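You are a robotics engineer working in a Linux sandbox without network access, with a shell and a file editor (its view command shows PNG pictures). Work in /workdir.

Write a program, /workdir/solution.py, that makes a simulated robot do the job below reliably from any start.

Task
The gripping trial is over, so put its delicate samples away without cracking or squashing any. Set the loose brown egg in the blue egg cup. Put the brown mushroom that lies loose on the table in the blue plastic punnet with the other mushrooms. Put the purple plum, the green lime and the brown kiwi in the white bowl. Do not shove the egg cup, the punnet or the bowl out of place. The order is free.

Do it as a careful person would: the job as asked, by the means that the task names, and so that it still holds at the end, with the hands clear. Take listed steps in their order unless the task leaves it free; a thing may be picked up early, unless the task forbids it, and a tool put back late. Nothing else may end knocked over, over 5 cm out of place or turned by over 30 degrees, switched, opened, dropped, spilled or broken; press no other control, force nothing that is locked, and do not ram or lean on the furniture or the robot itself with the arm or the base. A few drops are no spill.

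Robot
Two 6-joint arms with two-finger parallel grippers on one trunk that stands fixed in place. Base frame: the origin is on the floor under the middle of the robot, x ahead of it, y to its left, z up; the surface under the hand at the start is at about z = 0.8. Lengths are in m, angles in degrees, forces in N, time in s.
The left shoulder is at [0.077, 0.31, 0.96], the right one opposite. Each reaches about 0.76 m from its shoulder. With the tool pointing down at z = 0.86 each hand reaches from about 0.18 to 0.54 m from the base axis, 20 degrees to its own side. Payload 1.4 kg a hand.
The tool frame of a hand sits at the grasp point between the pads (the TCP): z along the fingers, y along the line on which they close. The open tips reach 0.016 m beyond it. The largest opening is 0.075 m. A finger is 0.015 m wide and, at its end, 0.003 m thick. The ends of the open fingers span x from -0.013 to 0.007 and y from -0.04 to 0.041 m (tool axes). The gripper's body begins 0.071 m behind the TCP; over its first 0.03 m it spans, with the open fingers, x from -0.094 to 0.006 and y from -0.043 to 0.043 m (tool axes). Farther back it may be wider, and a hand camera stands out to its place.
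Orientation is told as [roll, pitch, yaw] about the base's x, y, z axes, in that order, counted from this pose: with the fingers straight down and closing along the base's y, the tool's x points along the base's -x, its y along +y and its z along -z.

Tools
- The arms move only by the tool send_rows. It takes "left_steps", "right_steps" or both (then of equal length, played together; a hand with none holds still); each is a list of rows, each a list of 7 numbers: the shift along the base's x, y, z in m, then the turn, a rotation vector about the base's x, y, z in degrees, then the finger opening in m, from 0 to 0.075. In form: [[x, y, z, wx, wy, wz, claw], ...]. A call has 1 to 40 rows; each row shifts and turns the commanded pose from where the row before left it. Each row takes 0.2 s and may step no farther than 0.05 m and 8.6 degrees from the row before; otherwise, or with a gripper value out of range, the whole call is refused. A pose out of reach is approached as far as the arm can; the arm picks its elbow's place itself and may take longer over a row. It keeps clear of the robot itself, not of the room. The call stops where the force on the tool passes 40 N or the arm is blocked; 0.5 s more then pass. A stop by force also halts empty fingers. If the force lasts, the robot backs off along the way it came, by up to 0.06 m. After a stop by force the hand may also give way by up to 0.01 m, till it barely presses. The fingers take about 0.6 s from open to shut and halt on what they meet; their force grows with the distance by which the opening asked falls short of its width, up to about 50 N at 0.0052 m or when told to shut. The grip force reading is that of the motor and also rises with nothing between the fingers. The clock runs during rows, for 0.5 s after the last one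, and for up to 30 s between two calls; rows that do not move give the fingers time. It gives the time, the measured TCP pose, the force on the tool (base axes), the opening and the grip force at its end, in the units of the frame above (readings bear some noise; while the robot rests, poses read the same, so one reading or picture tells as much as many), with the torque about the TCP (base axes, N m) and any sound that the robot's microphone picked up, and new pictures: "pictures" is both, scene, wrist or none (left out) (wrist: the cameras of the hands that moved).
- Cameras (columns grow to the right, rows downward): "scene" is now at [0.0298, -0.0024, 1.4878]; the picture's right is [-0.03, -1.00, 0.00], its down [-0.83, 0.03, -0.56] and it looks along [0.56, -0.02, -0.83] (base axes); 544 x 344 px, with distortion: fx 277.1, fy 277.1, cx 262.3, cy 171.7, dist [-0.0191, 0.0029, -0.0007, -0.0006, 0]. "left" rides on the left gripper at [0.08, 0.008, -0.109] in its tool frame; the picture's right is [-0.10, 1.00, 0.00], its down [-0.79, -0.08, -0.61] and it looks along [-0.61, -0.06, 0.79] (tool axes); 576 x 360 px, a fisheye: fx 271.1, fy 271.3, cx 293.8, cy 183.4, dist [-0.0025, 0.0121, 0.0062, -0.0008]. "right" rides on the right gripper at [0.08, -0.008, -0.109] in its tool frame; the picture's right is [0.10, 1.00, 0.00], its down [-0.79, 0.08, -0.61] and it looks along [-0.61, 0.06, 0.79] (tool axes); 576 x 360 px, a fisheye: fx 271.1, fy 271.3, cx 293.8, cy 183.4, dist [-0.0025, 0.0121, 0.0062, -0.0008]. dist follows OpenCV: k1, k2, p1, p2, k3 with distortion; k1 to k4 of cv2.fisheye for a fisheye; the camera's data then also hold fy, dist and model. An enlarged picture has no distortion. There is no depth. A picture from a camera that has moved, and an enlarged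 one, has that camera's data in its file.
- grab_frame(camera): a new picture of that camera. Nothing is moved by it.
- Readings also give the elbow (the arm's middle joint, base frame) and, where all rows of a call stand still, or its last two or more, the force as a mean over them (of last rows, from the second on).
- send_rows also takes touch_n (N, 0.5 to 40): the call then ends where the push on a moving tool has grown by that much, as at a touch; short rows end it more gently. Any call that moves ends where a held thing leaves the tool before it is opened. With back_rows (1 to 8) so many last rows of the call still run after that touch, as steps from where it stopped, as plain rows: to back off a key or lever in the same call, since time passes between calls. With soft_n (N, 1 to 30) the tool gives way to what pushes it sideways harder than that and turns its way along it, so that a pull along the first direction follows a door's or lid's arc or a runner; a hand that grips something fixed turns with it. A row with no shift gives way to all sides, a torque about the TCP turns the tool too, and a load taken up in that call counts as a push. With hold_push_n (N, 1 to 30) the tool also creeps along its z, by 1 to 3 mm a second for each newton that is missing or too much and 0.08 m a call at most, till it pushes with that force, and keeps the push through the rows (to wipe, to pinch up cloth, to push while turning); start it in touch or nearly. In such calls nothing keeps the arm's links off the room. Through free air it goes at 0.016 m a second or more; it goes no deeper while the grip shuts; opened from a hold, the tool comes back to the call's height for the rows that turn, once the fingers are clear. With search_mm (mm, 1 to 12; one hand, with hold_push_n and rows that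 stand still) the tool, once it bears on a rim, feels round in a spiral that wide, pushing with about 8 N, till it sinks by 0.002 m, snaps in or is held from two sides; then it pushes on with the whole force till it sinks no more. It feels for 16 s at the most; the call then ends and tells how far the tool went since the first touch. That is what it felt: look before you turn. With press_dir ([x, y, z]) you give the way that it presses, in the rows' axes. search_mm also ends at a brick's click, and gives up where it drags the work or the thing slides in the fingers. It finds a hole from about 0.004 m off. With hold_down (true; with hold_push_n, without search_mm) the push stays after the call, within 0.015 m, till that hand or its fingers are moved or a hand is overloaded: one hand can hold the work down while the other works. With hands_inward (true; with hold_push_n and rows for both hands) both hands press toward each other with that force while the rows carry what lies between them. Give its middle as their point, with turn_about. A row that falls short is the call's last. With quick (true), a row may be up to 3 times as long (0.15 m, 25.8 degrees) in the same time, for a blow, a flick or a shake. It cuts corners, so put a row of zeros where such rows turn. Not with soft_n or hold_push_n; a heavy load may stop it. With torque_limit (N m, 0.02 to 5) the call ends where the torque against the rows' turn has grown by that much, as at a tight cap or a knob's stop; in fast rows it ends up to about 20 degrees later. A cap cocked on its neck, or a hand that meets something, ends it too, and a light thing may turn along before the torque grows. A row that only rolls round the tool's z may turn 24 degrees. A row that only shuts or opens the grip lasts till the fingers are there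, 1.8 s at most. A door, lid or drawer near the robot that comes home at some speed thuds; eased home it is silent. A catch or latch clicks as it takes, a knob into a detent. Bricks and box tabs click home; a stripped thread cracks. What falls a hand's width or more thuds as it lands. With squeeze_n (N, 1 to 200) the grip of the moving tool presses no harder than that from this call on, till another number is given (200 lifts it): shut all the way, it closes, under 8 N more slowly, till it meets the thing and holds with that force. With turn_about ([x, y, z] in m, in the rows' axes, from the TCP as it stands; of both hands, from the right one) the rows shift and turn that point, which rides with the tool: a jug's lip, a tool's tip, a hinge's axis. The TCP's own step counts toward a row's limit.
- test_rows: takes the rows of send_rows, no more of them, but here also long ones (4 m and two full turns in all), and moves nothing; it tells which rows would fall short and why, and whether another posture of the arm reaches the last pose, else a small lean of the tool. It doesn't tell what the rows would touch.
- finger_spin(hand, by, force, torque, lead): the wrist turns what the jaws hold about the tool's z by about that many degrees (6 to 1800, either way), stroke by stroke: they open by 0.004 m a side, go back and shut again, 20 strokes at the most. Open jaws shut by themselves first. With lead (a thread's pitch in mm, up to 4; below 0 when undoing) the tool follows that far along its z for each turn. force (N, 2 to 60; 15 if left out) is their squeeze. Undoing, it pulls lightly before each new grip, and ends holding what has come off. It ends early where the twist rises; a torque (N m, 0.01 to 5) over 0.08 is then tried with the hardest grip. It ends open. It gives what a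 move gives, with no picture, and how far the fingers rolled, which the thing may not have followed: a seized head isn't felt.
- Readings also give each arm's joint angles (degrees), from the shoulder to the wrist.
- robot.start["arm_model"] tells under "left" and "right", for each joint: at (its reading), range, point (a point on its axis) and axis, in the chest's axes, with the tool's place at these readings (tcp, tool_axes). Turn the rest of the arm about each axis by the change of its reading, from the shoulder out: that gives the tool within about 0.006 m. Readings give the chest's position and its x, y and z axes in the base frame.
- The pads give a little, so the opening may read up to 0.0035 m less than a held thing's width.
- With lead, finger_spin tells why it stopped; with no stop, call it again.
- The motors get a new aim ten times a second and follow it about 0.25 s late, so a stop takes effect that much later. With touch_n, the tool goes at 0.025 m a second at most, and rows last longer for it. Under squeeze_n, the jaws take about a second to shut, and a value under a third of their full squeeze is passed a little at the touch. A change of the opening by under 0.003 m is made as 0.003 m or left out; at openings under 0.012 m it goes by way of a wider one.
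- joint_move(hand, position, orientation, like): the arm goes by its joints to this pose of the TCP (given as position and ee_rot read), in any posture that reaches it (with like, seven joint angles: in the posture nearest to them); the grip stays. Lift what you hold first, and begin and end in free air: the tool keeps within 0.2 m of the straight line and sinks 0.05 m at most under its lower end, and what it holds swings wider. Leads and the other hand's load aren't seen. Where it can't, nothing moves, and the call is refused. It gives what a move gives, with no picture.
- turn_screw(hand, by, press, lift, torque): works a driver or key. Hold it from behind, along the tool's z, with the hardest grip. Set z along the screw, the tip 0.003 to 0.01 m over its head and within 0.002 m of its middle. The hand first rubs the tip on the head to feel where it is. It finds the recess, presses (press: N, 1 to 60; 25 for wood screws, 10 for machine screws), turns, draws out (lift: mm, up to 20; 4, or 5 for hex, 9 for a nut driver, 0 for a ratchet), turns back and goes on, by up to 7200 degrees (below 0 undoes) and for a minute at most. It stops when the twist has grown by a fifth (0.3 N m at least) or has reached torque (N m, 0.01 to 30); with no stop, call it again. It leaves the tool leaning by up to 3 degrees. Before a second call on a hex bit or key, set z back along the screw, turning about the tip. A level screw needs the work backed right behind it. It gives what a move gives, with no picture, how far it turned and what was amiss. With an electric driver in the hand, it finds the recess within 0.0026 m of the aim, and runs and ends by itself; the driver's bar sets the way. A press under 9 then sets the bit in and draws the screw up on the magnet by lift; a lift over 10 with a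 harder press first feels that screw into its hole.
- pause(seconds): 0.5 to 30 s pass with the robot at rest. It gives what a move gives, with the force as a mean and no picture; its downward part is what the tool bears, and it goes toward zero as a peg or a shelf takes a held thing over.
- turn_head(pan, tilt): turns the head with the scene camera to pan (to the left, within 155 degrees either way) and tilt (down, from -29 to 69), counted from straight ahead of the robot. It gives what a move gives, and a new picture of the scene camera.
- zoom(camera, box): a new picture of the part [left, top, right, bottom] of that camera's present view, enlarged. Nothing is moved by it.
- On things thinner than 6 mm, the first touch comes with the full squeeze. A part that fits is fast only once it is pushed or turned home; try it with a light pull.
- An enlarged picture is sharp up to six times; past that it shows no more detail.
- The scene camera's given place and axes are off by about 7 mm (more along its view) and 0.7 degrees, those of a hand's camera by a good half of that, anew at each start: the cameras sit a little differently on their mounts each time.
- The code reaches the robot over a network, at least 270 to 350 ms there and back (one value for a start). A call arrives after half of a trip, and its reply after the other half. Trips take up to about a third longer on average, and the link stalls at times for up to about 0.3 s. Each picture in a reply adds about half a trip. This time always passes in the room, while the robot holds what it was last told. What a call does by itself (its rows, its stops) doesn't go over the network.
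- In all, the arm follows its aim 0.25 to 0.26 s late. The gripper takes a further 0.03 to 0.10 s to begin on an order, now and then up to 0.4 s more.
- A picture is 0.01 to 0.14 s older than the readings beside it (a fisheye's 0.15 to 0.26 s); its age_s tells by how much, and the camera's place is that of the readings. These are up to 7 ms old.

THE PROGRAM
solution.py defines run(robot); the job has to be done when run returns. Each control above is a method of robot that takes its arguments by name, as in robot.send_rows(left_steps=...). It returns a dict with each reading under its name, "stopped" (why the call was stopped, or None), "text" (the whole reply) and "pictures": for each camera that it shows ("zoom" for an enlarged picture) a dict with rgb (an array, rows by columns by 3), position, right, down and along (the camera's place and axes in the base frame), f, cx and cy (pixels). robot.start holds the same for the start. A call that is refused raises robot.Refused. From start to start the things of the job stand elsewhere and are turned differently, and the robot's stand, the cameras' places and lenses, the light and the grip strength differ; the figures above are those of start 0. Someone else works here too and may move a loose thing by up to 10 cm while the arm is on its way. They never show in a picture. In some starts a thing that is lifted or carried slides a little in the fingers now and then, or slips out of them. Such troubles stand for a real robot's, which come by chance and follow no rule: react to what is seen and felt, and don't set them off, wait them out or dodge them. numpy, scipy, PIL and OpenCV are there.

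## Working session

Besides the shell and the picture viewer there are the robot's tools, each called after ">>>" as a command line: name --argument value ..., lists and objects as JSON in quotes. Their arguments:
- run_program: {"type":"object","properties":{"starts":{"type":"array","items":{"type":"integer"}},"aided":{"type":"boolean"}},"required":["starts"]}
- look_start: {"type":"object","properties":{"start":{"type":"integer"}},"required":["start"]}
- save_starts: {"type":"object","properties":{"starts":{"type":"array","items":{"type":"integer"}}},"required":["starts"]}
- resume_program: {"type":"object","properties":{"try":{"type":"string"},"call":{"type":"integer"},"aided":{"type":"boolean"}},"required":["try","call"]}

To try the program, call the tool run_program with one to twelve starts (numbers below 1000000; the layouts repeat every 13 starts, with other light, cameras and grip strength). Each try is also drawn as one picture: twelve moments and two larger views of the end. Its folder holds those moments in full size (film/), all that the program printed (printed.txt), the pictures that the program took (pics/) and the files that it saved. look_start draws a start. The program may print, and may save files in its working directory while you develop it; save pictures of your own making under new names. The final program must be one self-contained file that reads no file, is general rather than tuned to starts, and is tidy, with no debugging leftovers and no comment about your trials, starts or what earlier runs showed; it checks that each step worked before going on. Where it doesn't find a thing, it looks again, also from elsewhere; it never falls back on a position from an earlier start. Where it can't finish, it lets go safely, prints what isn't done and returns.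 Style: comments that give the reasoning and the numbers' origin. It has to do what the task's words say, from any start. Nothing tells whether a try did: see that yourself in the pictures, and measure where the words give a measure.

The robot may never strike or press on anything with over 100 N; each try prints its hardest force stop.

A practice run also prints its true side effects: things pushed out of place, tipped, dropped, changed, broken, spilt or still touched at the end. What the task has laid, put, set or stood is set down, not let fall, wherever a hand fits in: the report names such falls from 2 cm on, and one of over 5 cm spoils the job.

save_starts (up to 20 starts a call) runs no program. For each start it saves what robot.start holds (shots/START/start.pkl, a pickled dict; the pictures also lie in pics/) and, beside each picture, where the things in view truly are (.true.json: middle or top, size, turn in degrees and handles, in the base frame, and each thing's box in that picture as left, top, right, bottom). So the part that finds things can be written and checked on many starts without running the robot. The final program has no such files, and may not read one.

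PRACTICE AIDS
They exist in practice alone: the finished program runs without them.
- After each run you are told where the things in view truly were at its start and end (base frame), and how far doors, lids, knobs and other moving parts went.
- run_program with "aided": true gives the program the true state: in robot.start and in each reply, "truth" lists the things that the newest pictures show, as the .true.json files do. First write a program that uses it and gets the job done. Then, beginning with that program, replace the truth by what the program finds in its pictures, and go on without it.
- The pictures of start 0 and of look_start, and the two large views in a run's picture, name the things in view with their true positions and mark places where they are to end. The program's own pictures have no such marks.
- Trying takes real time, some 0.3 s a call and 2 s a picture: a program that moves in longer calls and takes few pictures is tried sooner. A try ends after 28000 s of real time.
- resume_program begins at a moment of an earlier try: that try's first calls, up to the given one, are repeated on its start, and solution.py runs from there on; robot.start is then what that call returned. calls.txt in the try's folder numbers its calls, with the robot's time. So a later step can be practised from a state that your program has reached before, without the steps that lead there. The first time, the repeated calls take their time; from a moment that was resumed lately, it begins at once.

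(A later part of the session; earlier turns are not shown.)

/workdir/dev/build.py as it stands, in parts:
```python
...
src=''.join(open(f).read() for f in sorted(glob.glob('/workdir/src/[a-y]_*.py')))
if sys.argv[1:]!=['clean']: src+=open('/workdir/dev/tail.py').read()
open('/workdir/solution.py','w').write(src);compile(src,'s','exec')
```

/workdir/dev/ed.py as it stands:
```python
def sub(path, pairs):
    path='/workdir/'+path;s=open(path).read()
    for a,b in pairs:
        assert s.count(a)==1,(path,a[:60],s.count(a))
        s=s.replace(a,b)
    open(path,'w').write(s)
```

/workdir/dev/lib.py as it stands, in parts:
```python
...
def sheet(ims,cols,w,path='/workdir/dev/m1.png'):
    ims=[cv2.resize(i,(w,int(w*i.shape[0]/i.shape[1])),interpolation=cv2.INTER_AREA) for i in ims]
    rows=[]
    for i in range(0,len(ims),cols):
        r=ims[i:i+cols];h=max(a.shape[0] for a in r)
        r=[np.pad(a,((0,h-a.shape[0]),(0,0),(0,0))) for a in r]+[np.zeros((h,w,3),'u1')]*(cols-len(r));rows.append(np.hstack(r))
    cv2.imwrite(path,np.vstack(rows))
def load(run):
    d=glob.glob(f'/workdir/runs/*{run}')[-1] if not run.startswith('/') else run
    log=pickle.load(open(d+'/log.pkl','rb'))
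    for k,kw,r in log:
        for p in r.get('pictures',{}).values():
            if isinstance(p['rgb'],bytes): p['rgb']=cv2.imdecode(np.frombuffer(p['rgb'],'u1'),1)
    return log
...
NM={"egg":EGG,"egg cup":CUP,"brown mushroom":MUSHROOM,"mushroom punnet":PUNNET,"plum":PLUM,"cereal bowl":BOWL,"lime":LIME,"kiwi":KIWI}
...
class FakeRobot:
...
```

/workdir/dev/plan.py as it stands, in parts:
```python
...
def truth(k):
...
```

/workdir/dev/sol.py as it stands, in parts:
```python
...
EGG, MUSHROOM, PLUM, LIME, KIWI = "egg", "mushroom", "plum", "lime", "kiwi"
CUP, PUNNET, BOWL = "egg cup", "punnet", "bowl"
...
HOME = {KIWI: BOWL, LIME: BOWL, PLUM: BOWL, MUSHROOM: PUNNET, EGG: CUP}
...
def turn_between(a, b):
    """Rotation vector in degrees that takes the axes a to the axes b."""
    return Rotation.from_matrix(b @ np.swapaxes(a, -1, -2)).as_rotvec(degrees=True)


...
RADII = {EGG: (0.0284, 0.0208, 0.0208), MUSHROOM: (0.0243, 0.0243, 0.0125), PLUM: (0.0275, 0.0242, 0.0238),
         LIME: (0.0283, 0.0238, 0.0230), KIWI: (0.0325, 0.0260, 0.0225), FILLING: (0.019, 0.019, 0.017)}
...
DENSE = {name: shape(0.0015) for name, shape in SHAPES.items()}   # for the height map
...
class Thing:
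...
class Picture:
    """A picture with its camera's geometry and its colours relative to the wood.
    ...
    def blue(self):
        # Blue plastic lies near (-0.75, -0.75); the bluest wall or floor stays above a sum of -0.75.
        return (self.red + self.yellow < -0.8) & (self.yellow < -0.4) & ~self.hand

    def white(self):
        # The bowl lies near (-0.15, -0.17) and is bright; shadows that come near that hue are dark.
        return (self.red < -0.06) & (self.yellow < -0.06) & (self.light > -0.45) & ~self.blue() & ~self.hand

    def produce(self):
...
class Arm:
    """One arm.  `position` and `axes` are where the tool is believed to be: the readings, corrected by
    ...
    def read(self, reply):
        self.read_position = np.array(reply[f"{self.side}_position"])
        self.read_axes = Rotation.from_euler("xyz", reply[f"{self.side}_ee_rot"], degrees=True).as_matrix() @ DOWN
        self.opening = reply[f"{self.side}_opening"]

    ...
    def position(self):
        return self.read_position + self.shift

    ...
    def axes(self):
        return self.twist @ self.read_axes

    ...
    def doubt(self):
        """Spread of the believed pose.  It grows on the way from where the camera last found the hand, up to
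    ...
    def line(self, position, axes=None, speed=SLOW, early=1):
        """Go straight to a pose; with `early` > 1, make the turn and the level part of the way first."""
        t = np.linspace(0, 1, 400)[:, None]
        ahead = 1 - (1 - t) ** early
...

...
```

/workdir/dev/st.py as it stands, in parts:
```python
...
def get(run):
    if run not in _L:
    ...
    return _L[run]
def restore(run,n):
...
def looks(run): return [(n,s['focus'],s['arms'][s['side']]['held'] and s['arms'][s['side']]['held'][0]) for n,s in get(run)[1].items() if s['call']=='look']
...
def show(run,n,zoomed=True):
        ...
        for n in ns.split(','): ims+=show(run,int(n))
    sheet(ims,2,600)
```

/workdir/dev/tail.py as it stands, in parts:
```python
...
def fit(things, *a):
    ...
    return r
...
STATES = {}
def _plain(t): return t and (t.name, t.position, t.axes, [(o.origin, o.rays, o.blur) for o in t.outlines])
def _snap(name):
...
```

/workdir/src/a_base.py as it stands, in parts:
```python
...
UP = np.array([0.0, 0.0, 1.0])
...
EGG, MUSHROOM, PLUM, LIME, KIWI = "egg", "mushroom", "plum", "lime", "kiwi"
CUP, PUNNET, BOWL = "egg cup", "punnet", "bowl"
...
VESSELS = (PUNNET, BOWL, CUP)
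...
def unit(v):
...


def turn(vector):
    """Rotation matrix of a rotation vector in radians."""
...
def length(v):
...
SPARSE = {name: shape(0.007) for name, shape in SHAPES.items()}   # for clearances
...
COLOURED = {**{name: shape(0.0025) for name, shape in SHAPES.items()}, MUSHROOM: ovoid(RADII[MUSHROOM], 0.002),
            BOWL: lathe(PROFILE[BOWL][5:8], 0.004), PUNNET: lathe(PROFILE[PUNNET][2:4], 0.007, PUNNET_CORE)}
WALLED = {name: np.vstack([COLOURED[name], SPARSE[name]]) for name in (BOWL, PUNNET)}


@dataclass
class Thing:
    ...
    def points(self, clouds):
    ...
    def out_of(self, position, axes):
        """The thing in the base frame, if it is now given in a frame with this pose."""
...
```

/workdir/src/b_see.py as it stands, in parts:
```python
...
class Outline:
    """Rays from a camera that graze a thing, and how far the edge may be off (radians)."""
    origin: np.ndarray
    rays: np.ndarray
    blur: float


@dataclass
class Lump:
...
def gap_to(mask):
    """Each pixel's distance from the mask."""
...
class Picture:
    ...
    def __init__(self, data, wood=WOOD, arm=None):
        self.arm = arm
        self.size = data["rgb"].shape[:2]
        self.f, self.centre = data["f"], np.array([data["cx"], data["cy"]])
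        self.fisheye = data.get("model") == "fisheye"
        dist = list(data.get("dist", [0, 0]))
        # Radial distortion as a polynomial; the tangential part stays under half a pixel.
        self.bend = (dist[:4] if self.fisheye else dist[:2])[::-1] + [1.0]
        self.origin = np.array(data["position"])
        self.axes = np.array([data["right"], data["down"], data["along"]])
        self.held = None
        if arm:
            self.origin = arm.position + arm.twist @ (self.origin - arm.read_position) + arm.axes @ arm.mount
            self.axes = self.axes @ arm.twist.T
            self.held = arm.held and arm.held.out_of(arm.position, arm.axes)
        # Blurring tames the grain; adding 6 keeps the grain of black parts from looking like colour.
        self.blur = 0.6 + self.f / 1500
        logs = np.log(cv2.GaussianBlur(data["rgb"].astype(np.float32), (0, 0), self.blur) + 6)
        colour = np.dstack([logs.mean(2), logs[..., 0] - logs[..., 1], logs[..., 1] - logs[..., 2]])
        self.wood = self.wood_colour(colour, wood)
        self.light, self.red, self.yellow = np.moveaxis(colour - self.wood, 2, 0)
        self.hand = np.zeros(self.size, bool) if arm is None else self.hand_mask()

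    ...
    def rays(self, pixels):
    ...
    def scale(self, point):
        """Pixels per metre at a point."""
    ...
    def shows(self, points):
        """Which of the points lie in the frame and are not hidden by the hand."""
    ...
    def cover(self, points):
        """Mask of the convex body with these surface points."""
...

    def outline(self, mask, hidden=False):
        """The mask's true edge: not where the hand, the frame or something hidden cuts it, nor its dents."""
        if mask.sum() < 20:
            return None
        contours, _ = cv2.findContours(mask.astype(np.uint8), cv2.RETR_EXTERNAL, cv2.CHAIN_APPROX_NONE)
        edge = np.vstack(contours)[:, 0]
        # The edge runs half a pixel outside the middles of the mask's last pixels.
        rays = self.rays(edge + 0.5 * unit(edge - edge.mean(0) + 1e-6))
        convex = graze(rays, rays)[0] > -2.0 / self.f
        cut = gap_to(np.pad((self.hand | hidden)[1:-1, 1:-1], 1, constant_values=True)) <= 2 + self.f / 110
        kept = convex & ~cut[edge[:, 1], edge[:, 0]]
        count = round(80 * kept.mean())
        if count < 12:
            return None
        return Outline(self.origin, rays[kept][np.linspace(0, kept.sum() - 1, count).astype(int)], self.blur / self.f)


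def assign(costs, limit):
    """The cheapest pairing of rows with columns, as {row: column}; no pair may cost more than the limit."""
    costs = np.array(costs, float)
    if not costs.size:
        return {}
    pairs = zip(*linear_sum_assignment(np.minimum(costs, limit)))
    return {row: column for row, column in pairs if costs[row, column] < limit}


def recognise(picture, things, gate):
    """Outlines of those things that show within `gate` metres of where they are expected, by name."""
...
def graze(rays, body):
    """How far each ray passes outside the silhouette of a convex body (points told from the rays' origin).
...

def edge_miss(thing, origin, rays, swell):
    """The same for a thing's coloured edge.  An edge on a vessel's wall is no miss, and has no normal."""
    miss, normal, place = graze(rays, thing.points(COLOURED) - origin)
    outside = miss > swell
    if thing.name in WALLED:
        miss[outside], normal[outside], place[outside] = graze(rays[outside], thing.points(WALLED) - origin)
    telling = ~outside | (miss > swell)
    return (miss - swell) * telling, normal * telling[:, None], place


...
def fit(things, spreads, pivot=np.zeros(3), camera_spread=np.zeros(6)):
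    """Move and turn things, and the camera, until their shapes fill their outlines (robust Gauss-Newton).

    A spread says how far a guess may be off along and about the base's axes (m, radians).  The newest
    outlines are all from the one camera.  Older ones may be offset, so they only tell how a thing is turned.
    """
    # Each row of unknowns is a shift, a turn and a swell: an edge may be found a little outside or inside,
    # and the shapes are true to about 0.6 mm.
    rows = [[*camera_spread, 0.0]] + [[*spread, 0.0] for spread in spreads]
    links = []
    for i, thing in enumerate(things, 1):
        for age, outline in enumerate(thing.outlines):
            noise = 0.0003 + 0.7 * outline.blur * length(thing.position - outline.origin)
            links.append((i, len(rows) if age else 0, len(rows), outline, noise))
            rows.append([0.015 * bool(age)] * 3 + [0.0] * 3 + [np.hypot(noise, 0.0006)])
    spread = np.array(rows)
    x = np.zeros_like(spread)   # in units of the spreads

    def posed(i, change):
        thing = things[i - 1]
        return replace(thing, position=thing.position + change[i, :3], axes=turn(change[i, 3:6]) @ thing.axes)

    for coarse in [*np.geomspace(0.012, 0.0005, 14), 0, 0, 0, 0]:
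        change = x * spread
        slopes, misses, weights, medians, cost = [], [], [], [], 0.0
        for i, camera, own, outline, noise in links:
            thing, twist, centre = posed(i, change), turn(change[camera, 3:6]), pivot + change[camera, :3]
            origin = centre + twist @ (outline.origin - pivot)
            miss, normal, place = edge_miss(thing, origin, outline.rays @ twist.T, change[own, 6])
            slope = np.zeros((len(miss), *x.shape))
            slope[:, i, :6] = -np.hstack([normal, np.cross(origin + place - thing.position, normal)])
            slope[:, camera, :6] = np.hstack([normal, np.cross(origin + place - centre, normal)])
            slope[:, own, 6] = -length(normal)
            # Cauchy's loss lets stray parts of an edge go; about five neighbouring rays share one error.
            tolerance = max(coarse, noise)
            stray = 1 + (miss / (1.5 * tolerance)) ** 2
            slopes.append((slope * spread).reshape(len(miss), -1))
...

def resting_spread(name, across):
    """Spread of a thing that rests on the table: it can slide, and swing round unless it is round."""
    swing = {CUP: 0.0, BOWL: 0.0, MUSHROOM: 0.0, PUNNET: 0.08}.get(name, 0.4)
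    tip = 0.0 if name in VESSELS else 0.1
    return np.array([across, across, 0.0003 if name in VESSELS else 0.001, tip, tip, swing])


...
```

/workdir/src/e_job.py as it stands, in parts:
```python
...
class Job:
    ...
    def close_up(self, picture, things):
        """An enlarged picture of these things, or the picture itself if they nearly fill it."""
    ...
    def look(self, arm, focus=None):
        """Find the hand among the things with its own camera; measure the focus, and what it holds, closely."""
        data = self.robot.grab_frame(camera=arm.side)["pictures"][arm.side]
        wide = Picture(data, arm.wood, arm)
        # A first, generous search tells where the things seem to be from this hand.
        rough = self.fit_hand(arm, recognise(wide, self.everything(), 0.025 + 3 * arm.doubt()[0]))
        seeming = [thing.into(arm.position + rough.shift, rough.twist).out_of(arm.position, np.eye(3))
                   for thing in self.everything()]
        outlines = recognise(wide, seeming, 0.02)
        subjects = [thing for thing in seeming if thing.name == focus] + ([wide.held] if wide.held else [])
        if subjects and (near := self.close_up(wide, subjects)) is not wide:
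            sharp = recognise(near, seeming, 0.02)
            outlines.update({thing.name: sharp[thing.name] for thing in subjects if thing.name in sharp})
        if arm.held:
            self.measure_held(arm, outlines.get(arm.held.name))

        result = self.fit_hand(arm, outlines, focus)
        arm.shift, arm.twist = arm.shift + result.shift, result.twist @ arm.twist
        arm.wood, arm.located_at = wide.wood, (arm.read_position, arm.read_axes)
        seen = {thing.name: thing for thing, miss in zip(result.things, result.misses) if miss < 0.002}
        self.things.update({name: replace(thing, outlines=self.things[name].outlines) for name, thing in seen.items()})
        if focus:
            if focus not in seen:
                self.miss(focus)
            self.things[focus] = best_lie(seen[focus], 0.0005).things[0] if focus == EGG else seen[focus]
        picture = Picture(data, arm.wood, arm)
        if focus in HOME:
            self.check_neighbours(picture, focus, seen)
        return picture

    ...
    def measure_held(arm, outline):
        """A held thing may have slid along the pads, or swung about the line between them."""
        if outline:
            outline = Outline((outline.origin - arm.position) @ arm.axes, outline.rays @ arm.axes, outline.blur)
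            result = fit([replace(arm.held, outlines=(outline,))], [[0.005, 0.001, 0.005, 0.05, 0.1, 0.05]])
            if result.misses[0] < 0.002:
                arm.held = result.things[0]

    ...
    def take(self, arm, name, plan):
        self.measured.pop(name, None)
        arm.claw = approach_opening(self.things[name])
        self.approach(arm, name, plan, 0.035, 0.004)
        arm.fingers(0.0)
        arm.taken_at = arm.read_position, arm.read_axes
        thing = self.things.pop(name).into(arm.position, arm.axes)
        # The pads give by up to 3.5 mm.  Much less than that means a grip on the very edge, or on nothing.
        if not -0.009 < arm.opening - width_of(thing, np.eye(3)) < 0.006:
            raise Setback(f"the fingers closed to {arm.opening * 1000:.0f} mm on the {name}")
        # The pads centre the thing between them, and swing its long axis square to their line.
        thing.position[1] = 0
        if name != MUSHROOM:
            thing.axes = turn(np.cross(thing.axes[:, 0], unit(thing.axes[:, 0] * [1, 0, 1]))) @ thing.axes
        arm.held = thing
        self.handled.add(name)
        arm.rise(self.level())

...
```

View /workdir/dev/m1.png

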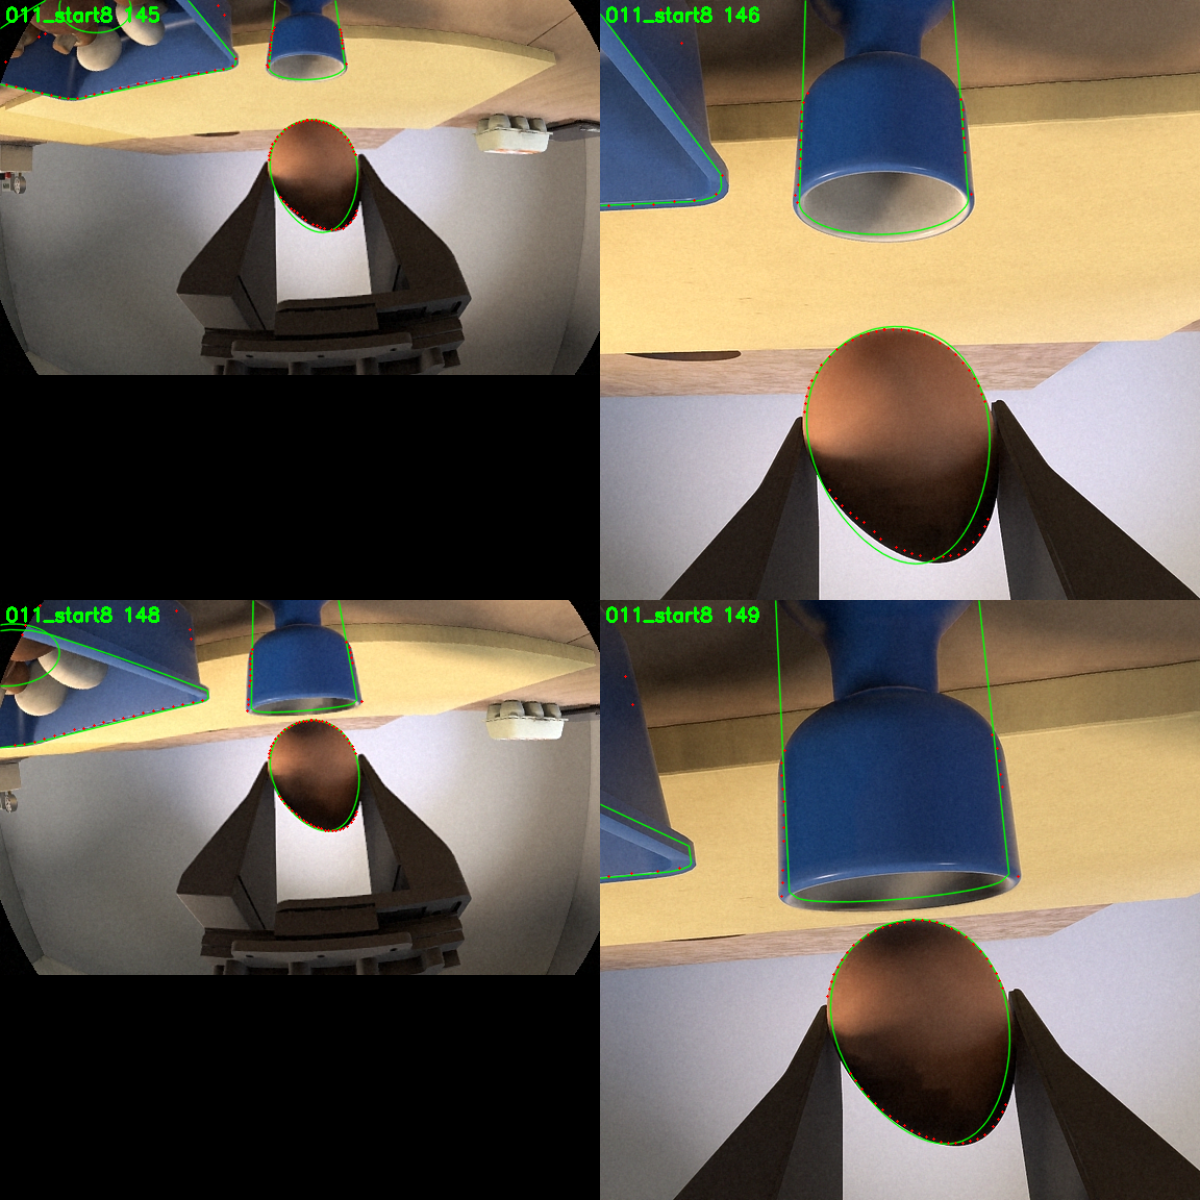

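```bash
cd /workdir/dev; grep -B3 -m2 "! look the egg" ../runs/011_start12/notes.txt | cut -c1-170; cat > v4.py <<'EOF'
from lib import *
log=load('011_start12');ims=[]
ns=[i for i,(k,kw,r) in enumerate(log) if k=='grab_frame' and kw['camera']=='left'][-8:];print(ns)
for n in (ns[0],ns[-1]):
    for m in (n,n+1):
        if log[m][2].get('pictures'): ims.append(list(log[m][2]['pictures'].values())[0]['rgb'][...,::-1].copy())
a=Arm(FakeRobot(log),'left');a.read(log[ns[-1]-1][2]);print(a.wood)
p=Picture(log[ns[-1]][2]['pictures']['left'],a.wood,a);print(p.wood)
ims=ims[:3]+[np.dstack([p.blue(),p.white(),p.produce()]).astype('u1')*255]
sheet(ims,2,560)
EOF
python v4.py
```

```text
      vacancy head bowl 0.22
      vacancy head bowl 0.21
      vacancy hand egg 0.72
  ! look the egg is not where it was
--
   cost left egg 10.0 cpu0.4
   cost right egg inf cpu0.2
        fit punne:42/0.1/1 egg c:46/0.4/1
  ! look the egg is not where it was
[120, 122, 129, 135, 144, 151, 161, 168]
[5.3 0.2 0.3]
[5.3 0.2 0.3]
```

View /workdir/dev/m1.png

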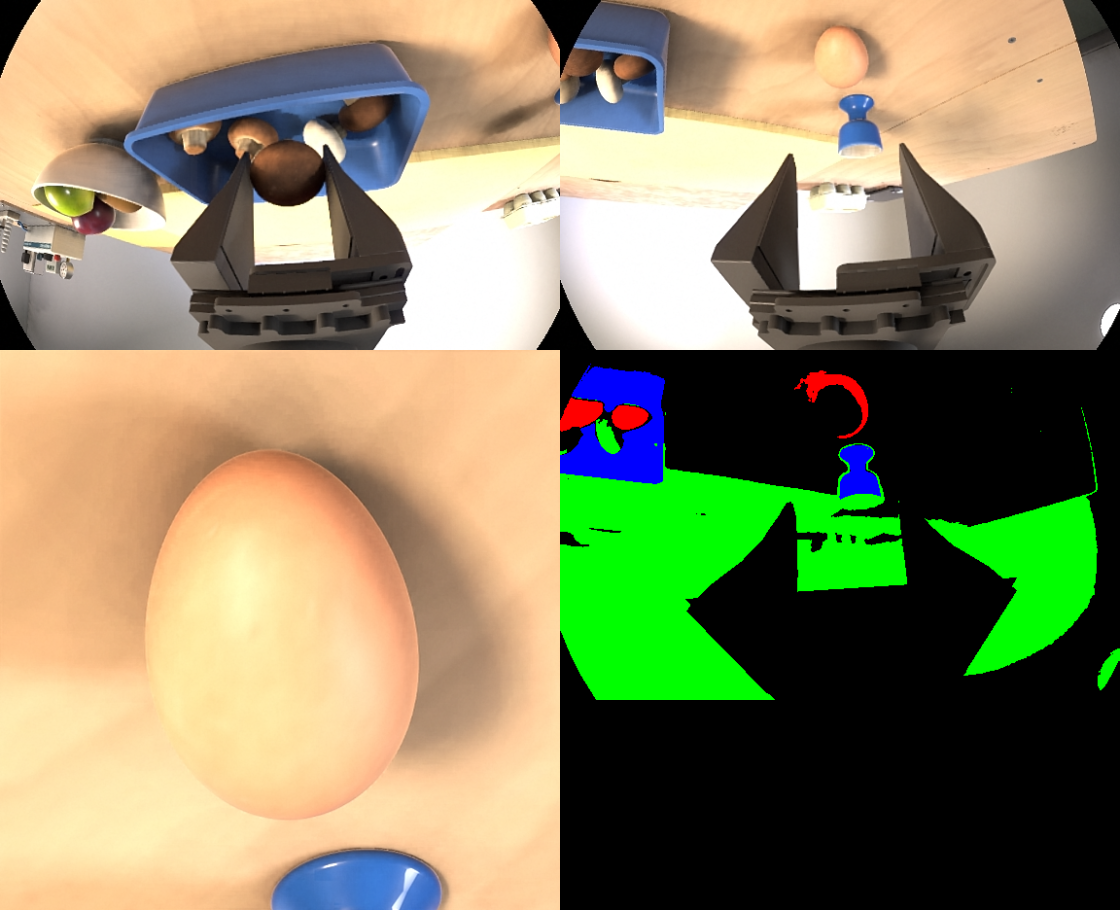

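```bash
cd /workdir/dev; cat > v5.py <<'EOF'
from lib import *
rows=[]
for s in range(40):
    st=pickle.load(open(f'/workdir/shots/{s}/start.pkl','rb'));r=[]
    for c in('scene','left','right'):
        p=Picture(st['pictures'][c]);w=p.wood;r.append(np.exp(w[0]+(2*w[1]+w[2])/3)-6)
    rows.append(r)
rows=np.array(rows)
for i,c in enumerate(('scene','left','right')):
    o=np.argsort(-rows[:,i]);print(c,[(int(k),int(rows[k,i])) for k in o[:8]],'...',[(int(k),int(rows[k,i])) for k in o[-3:]],'median',int(np.median(rows[:,i])))
print(rows[12])
EOF
python v5.py
```

```text
scene [(20, 200), (29, 197), (36, 187), (26, 184), (16, 177), (13, 176), (3, 176), (6, 175)] ... [(37, 128), (27, 118), (23, 113)] median 158
left [(12, 249), (6, 218), (16, 213), (23, 211), (39, 202), (32, 201), (22, 194), (8, 193)] ... [(29, 127), (37, 126), (17, 107)] median 171
right [(13, 209), (11, 192), (16, 191), (20, 191), (23, 184), (12, 183), (5, 182), (27, 178)] ... [(22, 142), (34, 127), (2, 124)] median 166
[153.9 249.6 183.7]
```

```bash
cd /workdir/dev; python - <<'EOF'
from ed import sub
sub('src/a_base.py',[
("""WALLED = {name: np.vstack([COLOURED[name], SPARSE[name]]) for name in (BOWL, PUNNET)}
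""","""WALLED = {name: np.vstack([COLOURED[name], SPARSE[name]]) for name in (BOWL, PUNNET)}
SILHOUETTE = {**COLOURED, **WALLED}
"""),
])
sub('src/b_see.py',[
("""    blur: float

""","""    blur: float
    traced: bool = False   # along the picture's edges, not along the end of a colour

"""),
("""        logs = np.log(cv2.GaussianBlur(data["rgb"].astype(np.float32), (0, 0), self.blur) + 6)
""","""        self.rgb = cv2.GaussianBlur(data["rgb"].astype(np.float32), (0, 0), self.blur)
        logs = np.log(self.rgb + 6)
"""),
("""        cut = gap_to(np.pad((self.hand | hidden)[1:-1, 1:-1], 1, constant_values=True)) <= 2 + self.f / 110
        kept = convex & ~cut[edge[:, 1], edge[:, 0]]
""","""        kept = convex & self.unhidden(edge, hidden)
"""),
("""    def outline(self, mask, hidden=False):
""","""    def unhidden(self, pixels, hidden):
        \"\"\"Which pixels are clear of the frame, the hand and the hidden part, by what their outlines may be off.\"\"\"
        gap = gap_to(np.pad((self.hand | hidden)[1:-1, 1:-1], 1, constant_values=True))
        return ndimage.map_coordinates(gap, np.moveaxis(pixels, -1, 0)[::-1], order=0) > 2 + self.f / 110

    def outline(self, mask, hidden=False):
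"""),
("""

def assign(costs, limit):""","""
    def trace(self, thing, reach, hidden):
        \"\"\"The smooth path of most contrast within `reach` metres of a thing's silhouette (dynamic programming).\"\"\"
        corners = cv2.convexHull(self.pixels(thing.points(SILHOUETTE)).astype(np.float32))[:, 0]
        corners = np.vstack([corners, corners[:1]])
        way = np.concatenate([[0], np.cumsum(length(np.diff(corners, axis=0)))])
        ring = np.column_stack([np.interp(np.arange(80) * way[-1] / 80, way, part) for part in corners.T])
        outward = unit((np.roll(ring, -1, 0) - np.roll(ring, 1, 0))[:, ::-1] * [1, -1])
        reach = max(reach * self.scale(thing.position), 3)
        offsets = np.arange(-reach, reach, self.blur / 2)
        pixels = (ring[:, None] + offsets[:, None] * outward[:, None]).astype(np.float32)
        visible = self.unhidden(pixels, hidden)
        # Scaled so that a sharp edge gives its height in grey levels; grain gives about 5.
        contrast = 6 * visible * length(np.gradient(cv2.remap(self.rgb, pixels, None, cv2.INTER_LINEAR), axis=1))
        bends = ((offsets[:, None] - offsets) / (0.35 * way[-1] / 80)) ** 2
        total, choices = np.zeros(len(offsets)), []
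        for gain in np.tile(np.log1p(contrast / 8), (3, 1)):   # of three laps, the middle one has no loose ends
            choices.append((total - bends).argmax(1))
            total = (total - bends).max(1) + gain
        path = [total.argmax()]
        for choice in choices[:0:-1]:
            path.append(choice[path[-1]])
        picks = np.arange(80), np.array(path[::-1][80:160])
        kept = contrast[picks] > 12
        if kept.sum() < max(20, 0.5 * visible[picks].sum()):
            return None
        return Outline(self.origin, self.rays(pixels[picks][kept]), self.blur / self.f, traced=True)


def assign(costs, limit):"""),
("""def edge_miss(thing, origin, rays, swell):
    \"\"\"The same for a thing's coloured edge.  An edge on a vessel's wall is no miss, and has no normal.\"\"\"
    miss, normal, place = graze(rays, thing.points(COLOURED) - origin)
    outside = miss > swell
    if thing.name in WALLED:
""","""def edge_miss(thing, origin, rays, swell, traced):
    \"\"\"The same for a thing's outline.  A colour that ends on a vessel's wall is no miss, and has no normal.\"\"\"
    miss, normal, place = graze(rays, thing.points(SILHOUETTE if traced else COLOURED) - origin)
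    outside = miss > swell
    if thing.name in WALLED and not traced:
"""),
("outline.rays @ twist.T, change[own, 6])","outline.rays @ twist.T, change[own, 6], outline.traced)"),
("""def resting_spread(name, across):""","""def sharpened(picture, thing, outline, others):
    \"\"\"A thing's outline along the picture's own edges, if they fit its shape; else the one by colour, if any.

    Colour ends a millimetre or two inside a glossy edge, which would put the cup a centimetre too far away,
    and in an overexposed picture the egg has the wood's colour.
    \"\"\"
    hidden = np.any([picture.cover(other.points(SPARSE)) for other in others if picture.shows(other.points(SPARSE)).any()
                     and length(other.position - picture.origin) < length(thing.position - picture.origin)]
                    + [picture.hand], 0)
    spread = np.array([0.01, 0.01, 0.01, 0.05, 0.05, 0.05]) if thing.name in VESSELS else [0.01] * 3 + [0.2] * 3
    best, most = outline, 0
    for traced in (outline, picture.trace(thing, 0.012, hidden)):
        posed = thing
        for _ in range(2):
            if traced:
                posed = fit([replace(posed, outlines=(traced,))], [spread]).things[0]
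                traced = picture.trace(posed, 0.003, hidden)
        if traced:
            miss = graze(traced.rays, posed.points(SILHOUETTE) - picture.origin)[0]
            agreeing = (np.abs(miss - np.median(miss)) < 0.001).sum()
            if agreeing > max(most, 0.7 * len(miss)):
                best, most = traced, agreeing
    return best


def resting_spread(name, across):"""),
])
sub('src/e_job.py',[
("""        if subjects and (near := self.close_up(wide, subjects)) is not wide:
            sharp = recognise(near, seeming, 0.02)
            outlines.update({thing.name: sharp[thing.name] for thing in subjects if thing.name in sharp})
""","""        if subjects:
            near = self.close_up(wide, subjects)
            coloured = recognise(near, seeming, 0.02)
            others = [thing for thing in seeming if thing.name in self.things] + subjects
            for thing in subjects:
                if outline := sharpened(near, thing, coloured.get(thing.name, outlines.get(thing.name)), others):
                    outlines[thing.name] = outline
"""),
("""            outline = Outline((outline.origin - arm.position) @ arm.axes, outline.rays @ arm.axes, outline.blur)
            result = fit([replace(arm.held, outlines=(outline,))], [[0.005, 0.001, 0.005, 0.05, 0.1, 0.05]])
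""","""            outline = replace(outline, origin=(outline.origin - arm.position) @ arm.axes, rays=outline.rays @ arm.axes)
            result = fit([replace(arm.held, outlines=(outline,))], [[0.005, 0.001, 0.005, 0.12, 0.12, 0.12]])
"""),
("""        # The pads centre the thing between them, and swing its long axis square to their line.
        thing.position[1] = 0
        if name != MUSHROOM:
            thing.axes = turn(np.cross(thing.axes[:, 0], unit(thing.axes[:, 0] * [1, 0, 1]))) @ thing.axes
""","""        thing.position[1] = 0   # the pads centre it
"""),
])
sub('dev/tail.py',[("(o.origin, o.rays, o.blur)","(o.origin, o.rays, o.blur, o.traced)")])
EOF
cat > ev.py <<'EOF'
from st import *
from collections import defaultdict
E=defaultdict(list)
if 'off' in sys.argv: sol.sharpened=lambda p,t,o,a:o
_s=sol.sharpened;LAST={}
def sh(p,t,o,a):
    r=_s(p,t,o,a);LAST[t.name]=('T' if r and r.traced else 'c' if r else '-')+str(len(r.rays) if r else '');return r
sol.sharpened=sh
for run in [a for a in sys.argv[1:] if 'start' in a]:
    for n,focus,held in looks(run):
        if not focus: continue
        job,arm,_=restore(run,n);LAST.clear()
        try: job.look(arm,focus)
        except Setback as e: print(run,n,e,LAST);continue
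        for name,v in LAST.items(): E['tr '+name+('H' if name==held else '')].append(v[0]=='T')
        if held:
            h=arm.held.out_of(arm.position,arm.axes);e=((h.position-job.truth[held].position)-(job.things[focus].position-job.truth[focus].position))*1000
            f=unit(arm.axes[:,2]*[1,1,0]-arm.axes[:,0]*[1,1,0]*.7);e=np.array([e@f,e@np.cross(UP,f),e[2]])
            E[held].append(e)
            if 'v' in sys.argv or length(e)>(12 if held==MUSHROOM else 8): print(run,n,held,e,LAST,'held',arm.held.position*1000)
for k,v in sorted(E.items()): print(k,len(v),np.mean(v,0).round(2),'' if k[:2]=='tr' else np.std(v,0),end='; ' if k[:2]=='tr' else '\n')
EOF
R="011_start2 011_start4 011_start7 011_start8 011_start9 011_start10 011_start11 011_start12"; python ev.py $R off > /tmp/a.txt & python ev.py $R > /tmp/b.txt; wait; cat /tmp/a.txt; echo; echo ---; cat /tmp/b.txt
```

```text
011_start2 18 the bowl is not where it was {'kiwi': 'c52'}
011_start4 55 lime [  4.3  -1.  -14.3] {'bowl': 'c48', 'lime': 'c12'} held [ 2.5 -1.5 10. ]
011_start8 56 lime [  3.1  -0.2 -14. ] {'bowl': 'c32', 'lime': 'c20'} held [ 1.6 -0.7 13.7]
011_start8 125 the punnet is not where it was {'egg': 'c66'}
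011_start8 145 egg [-15.2  -1.5   3. ] {'egg cup': 'c19', 'egg': 'c52'} held [0.8 1.2 6.7]
011_start8 148 egg [-13.9   0.9   3.1] {'egg cup': 'c17', 'egg': 'c55'} held [0.3 1.3 6.3]
egg 2 [-14.5  -0.3   3.1] [0.6 1.2 0.1]
kiwi 8 [ 2.4 -0.2 -1.6] [1.6 0.4 0.6]
lime 7 [ 1.9 -0.9 -5.5] [2.2 0.8 5.7]
mushroom 2 [ 4.2 -2.2 -7.3] [2.3 0.6 0.6]
plum 4 [-4.4 -1.3 -0.8] [2.4 1.1 3.3]
tr bowl 31 0.0 ; tr egg 2 0.0 ; tr egg cup 2 0.0 ; tr eggH 2 0.0 ; tr kiwi 16 0.0 ; tr kiwiH 8 0.0 ; tr lime 14 0.0 ; tr limeH 7 0.0 ; tr mushroom 2 0.0 ; tr mushroomH 2 0.0 ; tr plum 8 0.0 ; tr plumH 4 0.0 ; tr punnet 2 0.0 ; 
---
011_start2 18 the bowl is not where it was {'kiwi': 'T74'}
011_start8 125 the punnet is not where it was {'egg': 'T80'}
011_start8 145 egg [-12.7  -1.4   1.4] {'egg cup': 'T44', 'egg': 'T58'} held [1.2 1.2 5.2]
011_start8 148 egg [-12.1   0.9   1.6] {'egg cup': 'T40', 'egg': 'T61'} held [0.6 1.2 5.7]
011_start10 81 plum [-7.9 -1.7  1.1] {'bowl': 'T53', 'plum': 'T54'} held [-3.7  0.4  0.9]
egg 2 [-12.4  -0.3   1.5] [0.3 1.1 0.1]
kiwi 8 [ 0.7 -0.6 -0.4] [2.  0.8 0.4]
lime 7 [-0.2 -0.6  0.3] [1.4 0.6 1.4]
mushroom 2 [ 4.6 -1.5 -7.2] [3.3 0.1 0.7]
plum 4 [-6.4 -1.6  1.1] [1.1 1.1 1.6]
tr bowl 31 1.0 ; tr egg 2 1.0 ; tr egg cup 2 1.0 ; tr eggH 2 1.0 ; tr kiwi 16 1.0 ; tr kiwiH 8 1.0 ; tr lime 14 1.0 ; tr limeH 7 1.0 ; tr mushroom 2 1.0 ; tr mushroomH 2 1.0 ; tr plum 8 1.0 ; tr plumH 4 1.0 ; tr punnet 2 1.0 ; 
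```

```bash
cd /workdir/dev; sed -i 's/sheet(ims,2,600)/sheet(ims,2,520)/' st.py; python st.py 011_start8:145; python - <<'EOF'
from st import *
job,arm,f=restore('011_start8',145)
print({k:((t.position-job.truth[k].position)*1000) for k,t in job.things.items()}, arm.doubt()*1000, arm.mount*1000,arm.shift*1000)
_f=sol.fit
def g(things,spreads,*a):
    r=_f(things,spreads,*a)
    if a: print([(t.name,(t.position-u.position)*1000,round(m*1000,2)) for t,u,m in zip(r.things,things,r.misses)],r.shift*1000,turn_between(np.eye(3),r.twist))
    return r
sol.fit=g
job.look(arm,f);print(job.raw[CUP],job.raw[EGG])
EOF
```

```text
{'punnet': array([14.5, -1.2,  0. ]), 'bowl': array([12.4, -6.3,  0. ]), 'egg cup': array([16.,  3.,  0.]), 'plum': array([ 60.3, -35. , -34. ])} [ 8.4  8.4  5.6 42.  42.  42. ] [ 0.  -4.3  2. ] [ 5.4 -1.3 -0.1]
[('punnet', array([1.8, 1.9, 0. ]), 0.23), ('egg cup', array([-0.5, -2.2, -0. ]), 0.36)] [-8.4  2.7 -0.5] [-3.2  3.  -1.1]
[('punnet', array([ 1.4,  2. , -0. ]), 0.21), ('egg cup', array([-0.9, -2.4,  0. ]), 0.29)] [-3.4  2.4 -2.8] [-3.7  3.7 -1. ]
{'name': 'egg cup', 'centre': [0.639, 0.302, 0.831], 'size': [0.05, 0.05, 0.062], 'yaw': -56.0, 'tilt': 0, 'foot_top_z': [0.8, 0.862]} {'name': 'egg', 'centre': [0.611, 0.31, 0.929], 'size': [0.043, 0.043, 0.057], 'yaw': 61.0, 'tilt': 26, 'foot_top_z': [0.892, 0.966]}
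```

View /workdir/dev/m1.png

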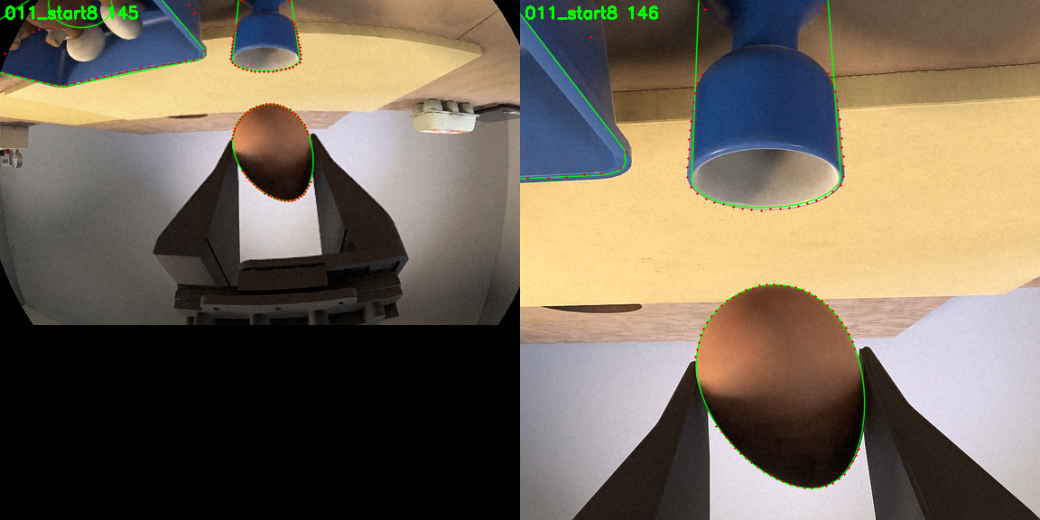

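```bash
cd /workdir/dev; python - <<'EOF'
from st import *
job,arm,f=restore('011_start8',145)
log=get('011_start8')[0]
T={NM[t['name']]:t for t in log[0][2]['truth'] if t['name'] in NM}
for k,t in T.items(): print(k,t['size'],t.get('tilt'),t['centre'][2],t['foot_top_z'],np.ptp(DENSE[k],axis=0)*1000)
EOF
```

```text
egg [0.043, 0.043, 0.057] 92 0.82 [0.792, 0.848] [56.8 42.2 42.2]
egg cup [0.05, 0.05, 0.062] 0 0.831 [0.8, 0.862] [50. 50. 62.]
mushroom [0.049, 0.048, 0.038] 0 0.819 [0.8, 0.838] [48.6 48.6 38.5]
punnet [0.18, 0.13, 0.05] 0 0.825 [0.8, 0.85] [130. 180.  50.]Traceback (most recent call last):
  File "<stdin>", line 5, in <module>
KeyError: 'size'
```

```bash
cd /workdir/dev; python - <<'EOF'
from ed import sub
sub('src/b_see.py',[
("""    # Each row of unknowns is a shift, a turn and a swell: an edge may be found a little outside or inside,
    # and the shapes are true to about 0.6 mm.
""","""    # Each row of unknowns is a shift, a turn and a swell: a colour may end a millimetre outside or inside an
    # edge, while a traced edge is as true as the shapes, 0.2 mm.
"""),
("[np.hypot(noise, 0.0006)])","[np.hypot(noise - 0.0003, 0.0002 if outline.traced else 0.001)])"),
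])
EOF
cat > cal.py <<'EOF'
from st import *
from scipy.optimize import least_squares
R="011_start2 011_start4 011_start7 011_start8 011_start9 011_start10 011_start11 011_start12".split()
V={n:[] for n in HOME}
for run in R:
    log=get(run)[0];job,_,_=restore(run,looks(run)[0][0])
    for n in range(3,15):
        if log[n][0]!='zoom': continue
        p=Picture(log[n][2]['pictures']['zoom'],job.overview.wood)
        name=min(job.things,key=lambda m:length(p.pixels(job.things[m].position)-p.centre))
        if name in HOME:
            t=job.things[name];o=sharpened(p,t,t.outlines[0],[])
            if o.traced and len(o.rays)>70: V[name].append((replace(t,outlines=(o,)),length(job.truth[name].position-o.origin)))
    for n,focus,held in looks(run):
        if focus not in HOME: continue
        job,arm,_=restore(run,n);got={}
        def sh(p,t,o,a):
            r=sharpened(p,t,o,a);got[t.name]=t,r;return r
        sol.sharpened=sh
        try: job.look(arm,focus)
        except Setback: continue
        t,o=got[focus]
        if o and o.traced and len(o.rays)>65: V[focus].append((replace(t,outlines=(o,)),None))
pickle.dump(V,open('/tmp/V.pkl','wb'));print({k:(sum(d is not None for t,d in v),len(v)) for k,v in V.items()})
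print([t for t in log[0][2]['truth'] if t['name'] in('plum','lime','kiwi')])
EOF
python cal.py
cat > cal2.py <<'EOF'
from lib import *
from scipy.optimize import least_squares
V=pickle.load(open('/tmp/V.pkl','rb'))
P0={EGG:(2.,.17),PLUM:(2.4,0),LIME:(2.6,0),KIWI:(2.9,0),MUSHROOM:(2.,0)}
for name in sys.argv[1:]:
    v=[x for x in V[name] if x[1]]+[x for x in V[name] if not x[1]][::2]
    T=[]
    for t,d in v:
        if name==PLUM: t=replace(t,axes=turn([0,np.pi/2,0]))
        t=fit([t],[[.01]*3+[.1]*3]).things[0];T.append(t)
    def res(x):
        c=ovoid(x[:3]/1000,0.002,x[3],x[4]/10) if name!=MUSHROOM else ovoid(x[:3]/1000,0.002,x[3])
        out=[]
        for i,(t,(_,d)) in enumerate(zip(T,v)):
            y=x[5+6*i:11+6*i];o=t.outlines[0];p=t.position+y[:3]/1000
            out+=[graze(o.rays,p+c@(turn(y[3:]/20)@t.axes).T-o.origin)[0]*1000/(.5 if d else .3)/2,y[3:]/2,[(length(p-o.origin)-d)/.005 if d else length(y[:3]+1e-3)/50]]
        return np.concatenate(out)
    x0=np.r_[np.array(RADII[name])*1000,P0[name][0],P0[name][1]*10,np.zeros(6*len(v))]
    S=np.zeros((len(res(x0)),len(x0)));S[:,:5]=1;k=0
    for i,t in enumerate(T): m=len(t.outlines[0].rays)+4;S[k:k+m,5+6*i:11+6*i]=1;k+=m
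    import sol
    def ov(radii,step,power=2.,taper=0.,_o=ovoid): return _o(radii,np.mean(radii)*.085,power,taper)
    ovoid=ov
    r=least_squares(res,x0,jac_sparsity=S,diff_step=None,loss='soft_l1',max_nfev=40,x_scale='jac')
    print(name,len(v),np.round(x0[:5],2).tolist(),'->',np.round(r.x[:5],2).tolist(),'rms',np.median(abs(res(x0))).round(2),np.median(abs(r.fun)).round(2))
EOF
python cal2.py egg plum mushroom > /tmp/a.txt & python cal2.py lime kiwi; wait; cat /tmp/a.txt
```

```text
{'kiwi': (1, 15), 'lime': (0, 14), 'plum': (0, 8), 'mushroom': (1, 3), 'egg': (0, 2)}
[{'name': 'plum', 'centre': [0.624, -0.33, 0.827], 'corners': [[0.649, -0.335, 0.823], [0.634, -0.306, 0.819], [0.599, -0.323, 0.829], [0.614, -0.352, 0.834]], 'top_z': 0.854}, {'name': 'lime', 'centre': [0.462, -0.33, 0.824], 'corners': [[0.48, -0.35, 0.82], [0.475, -0.306, 0.826], [0.443, -0.31, 0.819], [0.449, -0.354, 0.821]], 'top_z': 0.847}, {'name': 'kiwi', 'centre': [0.459, 0.047, 0.823], 'corners': [[0.486, 0.067, 0.822], [0.449, 0.079, 0.821], [0.432, 0.027, 0.82], [0.469, 0.016, 0.82]], 'top_z': 0.847}]
lime 7 [28.3, 23.8, 23.0, 2.6, 0.0] -> [20.9, 15.76, 10.97, 2.36, 0.02] rms 0.25 0.14
kiwi 8 [32.5, 26.0, 22.5, 2.9, 0.0] -> [32.09, 25.55, 22.08, 3.12, -0.01] rms 0.22 0.17
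egg 1 [28.4, 20.8, 20.8, 2.0, 1.7] -> [27.7, 20.39, 7.98, 2.01, 1.71] rms 0.1 0.04
plum 4 [27.5, 24.2, 23.8, 2.4, 0.0] -> [19.76, 17.26, 17.06, 2.51, -0.53] rms 0.48 0.28
mushroom 2 [24.3, 24.3, 12.5, 2.0, 0.0] -> [23.84, 24.1, 14.02, 2.06, 0.0] rms 0.18 0.09
```

```bash
cd /workdir/dev; grep -h TOOK ../runs/01*/notes.txt | awk '{a[$3]=a[$3]" "$5*1000} END{for(k in a) print k,a[k]}'; python - <<'EOF'
from st import *
L=[(n,f,h) for n,f,h in looks('011_start8') if MUSHROOM in (f,h)];print(L)
ims=[]
for n,f,h in L: ims+=show('011_start8',n)[-1:]
sheet(ims,2,520)
EOF
```

```text
lime  45.4 46.4 45.2 45.1 46.4 52.1 44.8 46.5 45.2 45.8
mushroom  46.4 44.5 46.4 46.5 43.6 44.7 46.5 44.1 45 45.5
plum  50.4 47.9 48.8 47.6 47.5 46.4 49.3 46.5 48.3 46.2
egg  40.9 41.1 41.8 41.3 42.4 40.9 43.4 44.5 43.6
kiwi  48.9 54.8 50.3 50.4 49.3 49.3 48.6 48.6 50.5 49.5
[(100, 'mushroom', None), (104, 'mushroom', None), (112, 'punnet', 'mushroom'), (115, 'punnet', 'mushroom')]
```

View /workdir/dev/m1.png

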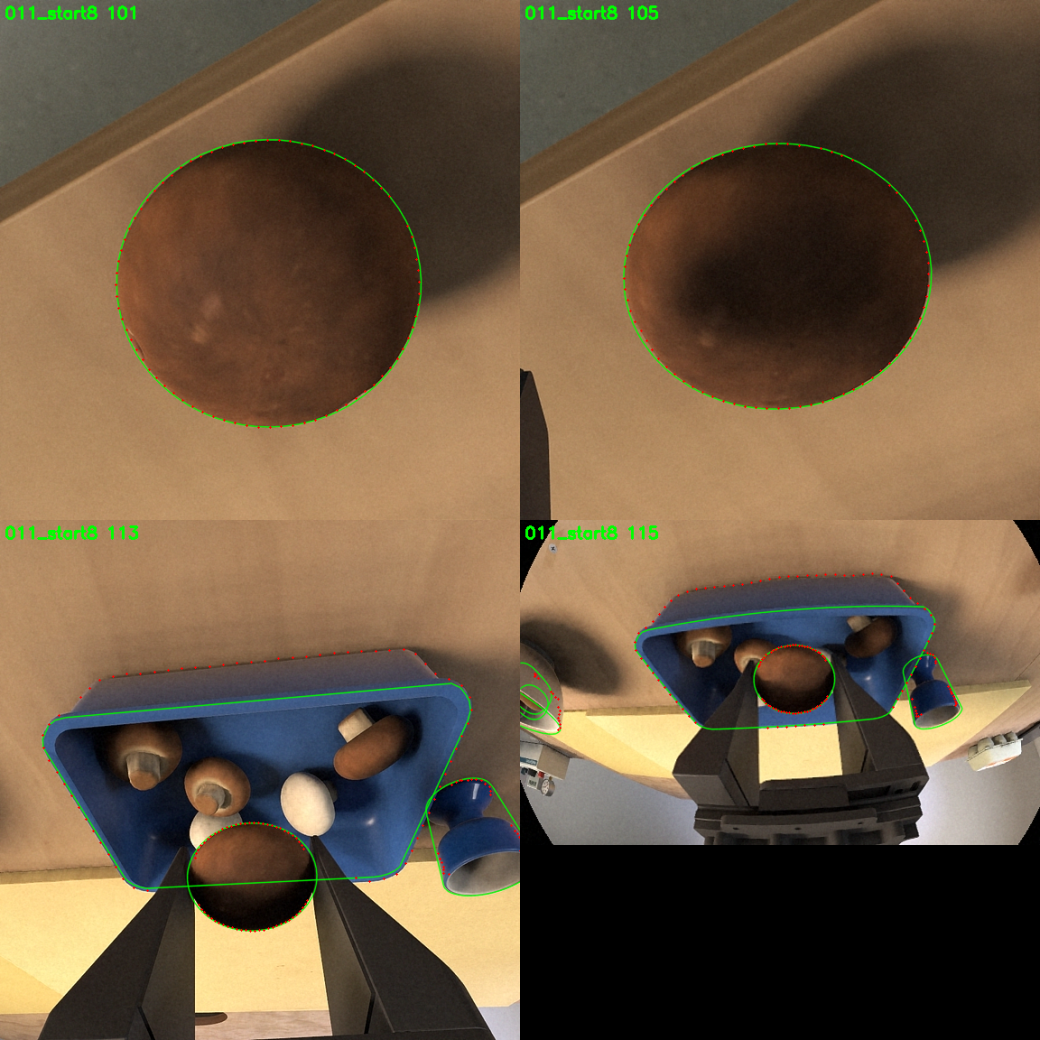

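```bash
cd /workdir/dev; python - <<'EOF'
from st import *
run='011_start8';O=[]
for n in (100,104,112,115):
    job,arm,focus=restore(run,n);got={}
    def sh(p,t,o,a):
        r=sharpened(p,t,o,a);got[t.name]=t,r;return r
    sol.sharpened=sh;tw=arm.twist;job.look(arm,focus);t,o=got[MUSHROOM];o=replace(o,rays=o.rays@(arm.twist@tw.T).T)
    O.append((t,o));print(n,'elev',np.degrees(np.arcsin(-o.rays.mean(0)[2]/length(o.rays.mean(0)))).round(),job.raw[MUSHROOM]['tilt'],arm.held and arm.held.axes[:,2])
for c in (12.5,14,15.5,17,18.5):
  for pw in (2,2.4):
    p=ovoid((c/1000,.0243,.0243),.002,pw)[:,[1,2,0]];sol.SILHOUETTE[MUSHROOM]=p
    r=[fit([Thing(MUSHROOM,t.position,np.eye(3),(o,))],[[.02]*3+[0.01+.15*(i>1)]*3]) for i,(t,o) in enumerate(O)]
    print(c,pw,[round(x.cost,1) for x in r],[round(np.degrees(np.arccos(x.things[0].axes[2,2]))) for x in r[2:]])
EOF
```

```text
100 elev 62.0 0 None
104 elev 53.0 0 None
112 elev 33.0 9 [-0.1 -0.  -1. ]
115 elev 35.0 9 [-0. -0. -1.]
12.5 2 [np.float64(2.1), np.float64(0.9), np.float64(5.9), np.float64(4.5)] [19, 16]
12.5 2.4 [np.float64(6.5), np.float64(4.2), np.float64(4.6), np.float64(3.4)] [16, 14]
14 2 [np.float64(3.4), np.float64(1.3), np.float64(5.0), np.float64(3.7)] [17, 14]
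14 2.4 [np.float64(10.0), np.float64(9.4), np.float64(3.6), np.float64(2.6)] [14, 11]
15.5 2 [np.float64(5.5), np.float64(4.4), np.float64(3.8), np.float64(2.7)] [14, 11]
15.5 2.4 [np.float64(14.2), np.float64(16.5), np.float64(2.7), np.float64(1.8)] [10, 8]
17 2 [np.float64(8.5), np.float64(9.8), np.float64(2.7), np.float64(1.8)] [10, 8]
17 2.4 [np.float64(19.1), np.float64(24.4), np.float64(1.9), np.float64(1.2)] [6, 4]
18.5 2 [np.float64(12.2), np.float64(17.1), np.float64(1.5), np.float64(0.9)] [5, 3]
18.5 2.4 [np.float64(24.3), np.float64(32.7), np.float64(1.6), np.float64(1.1)] [1, 2]
```

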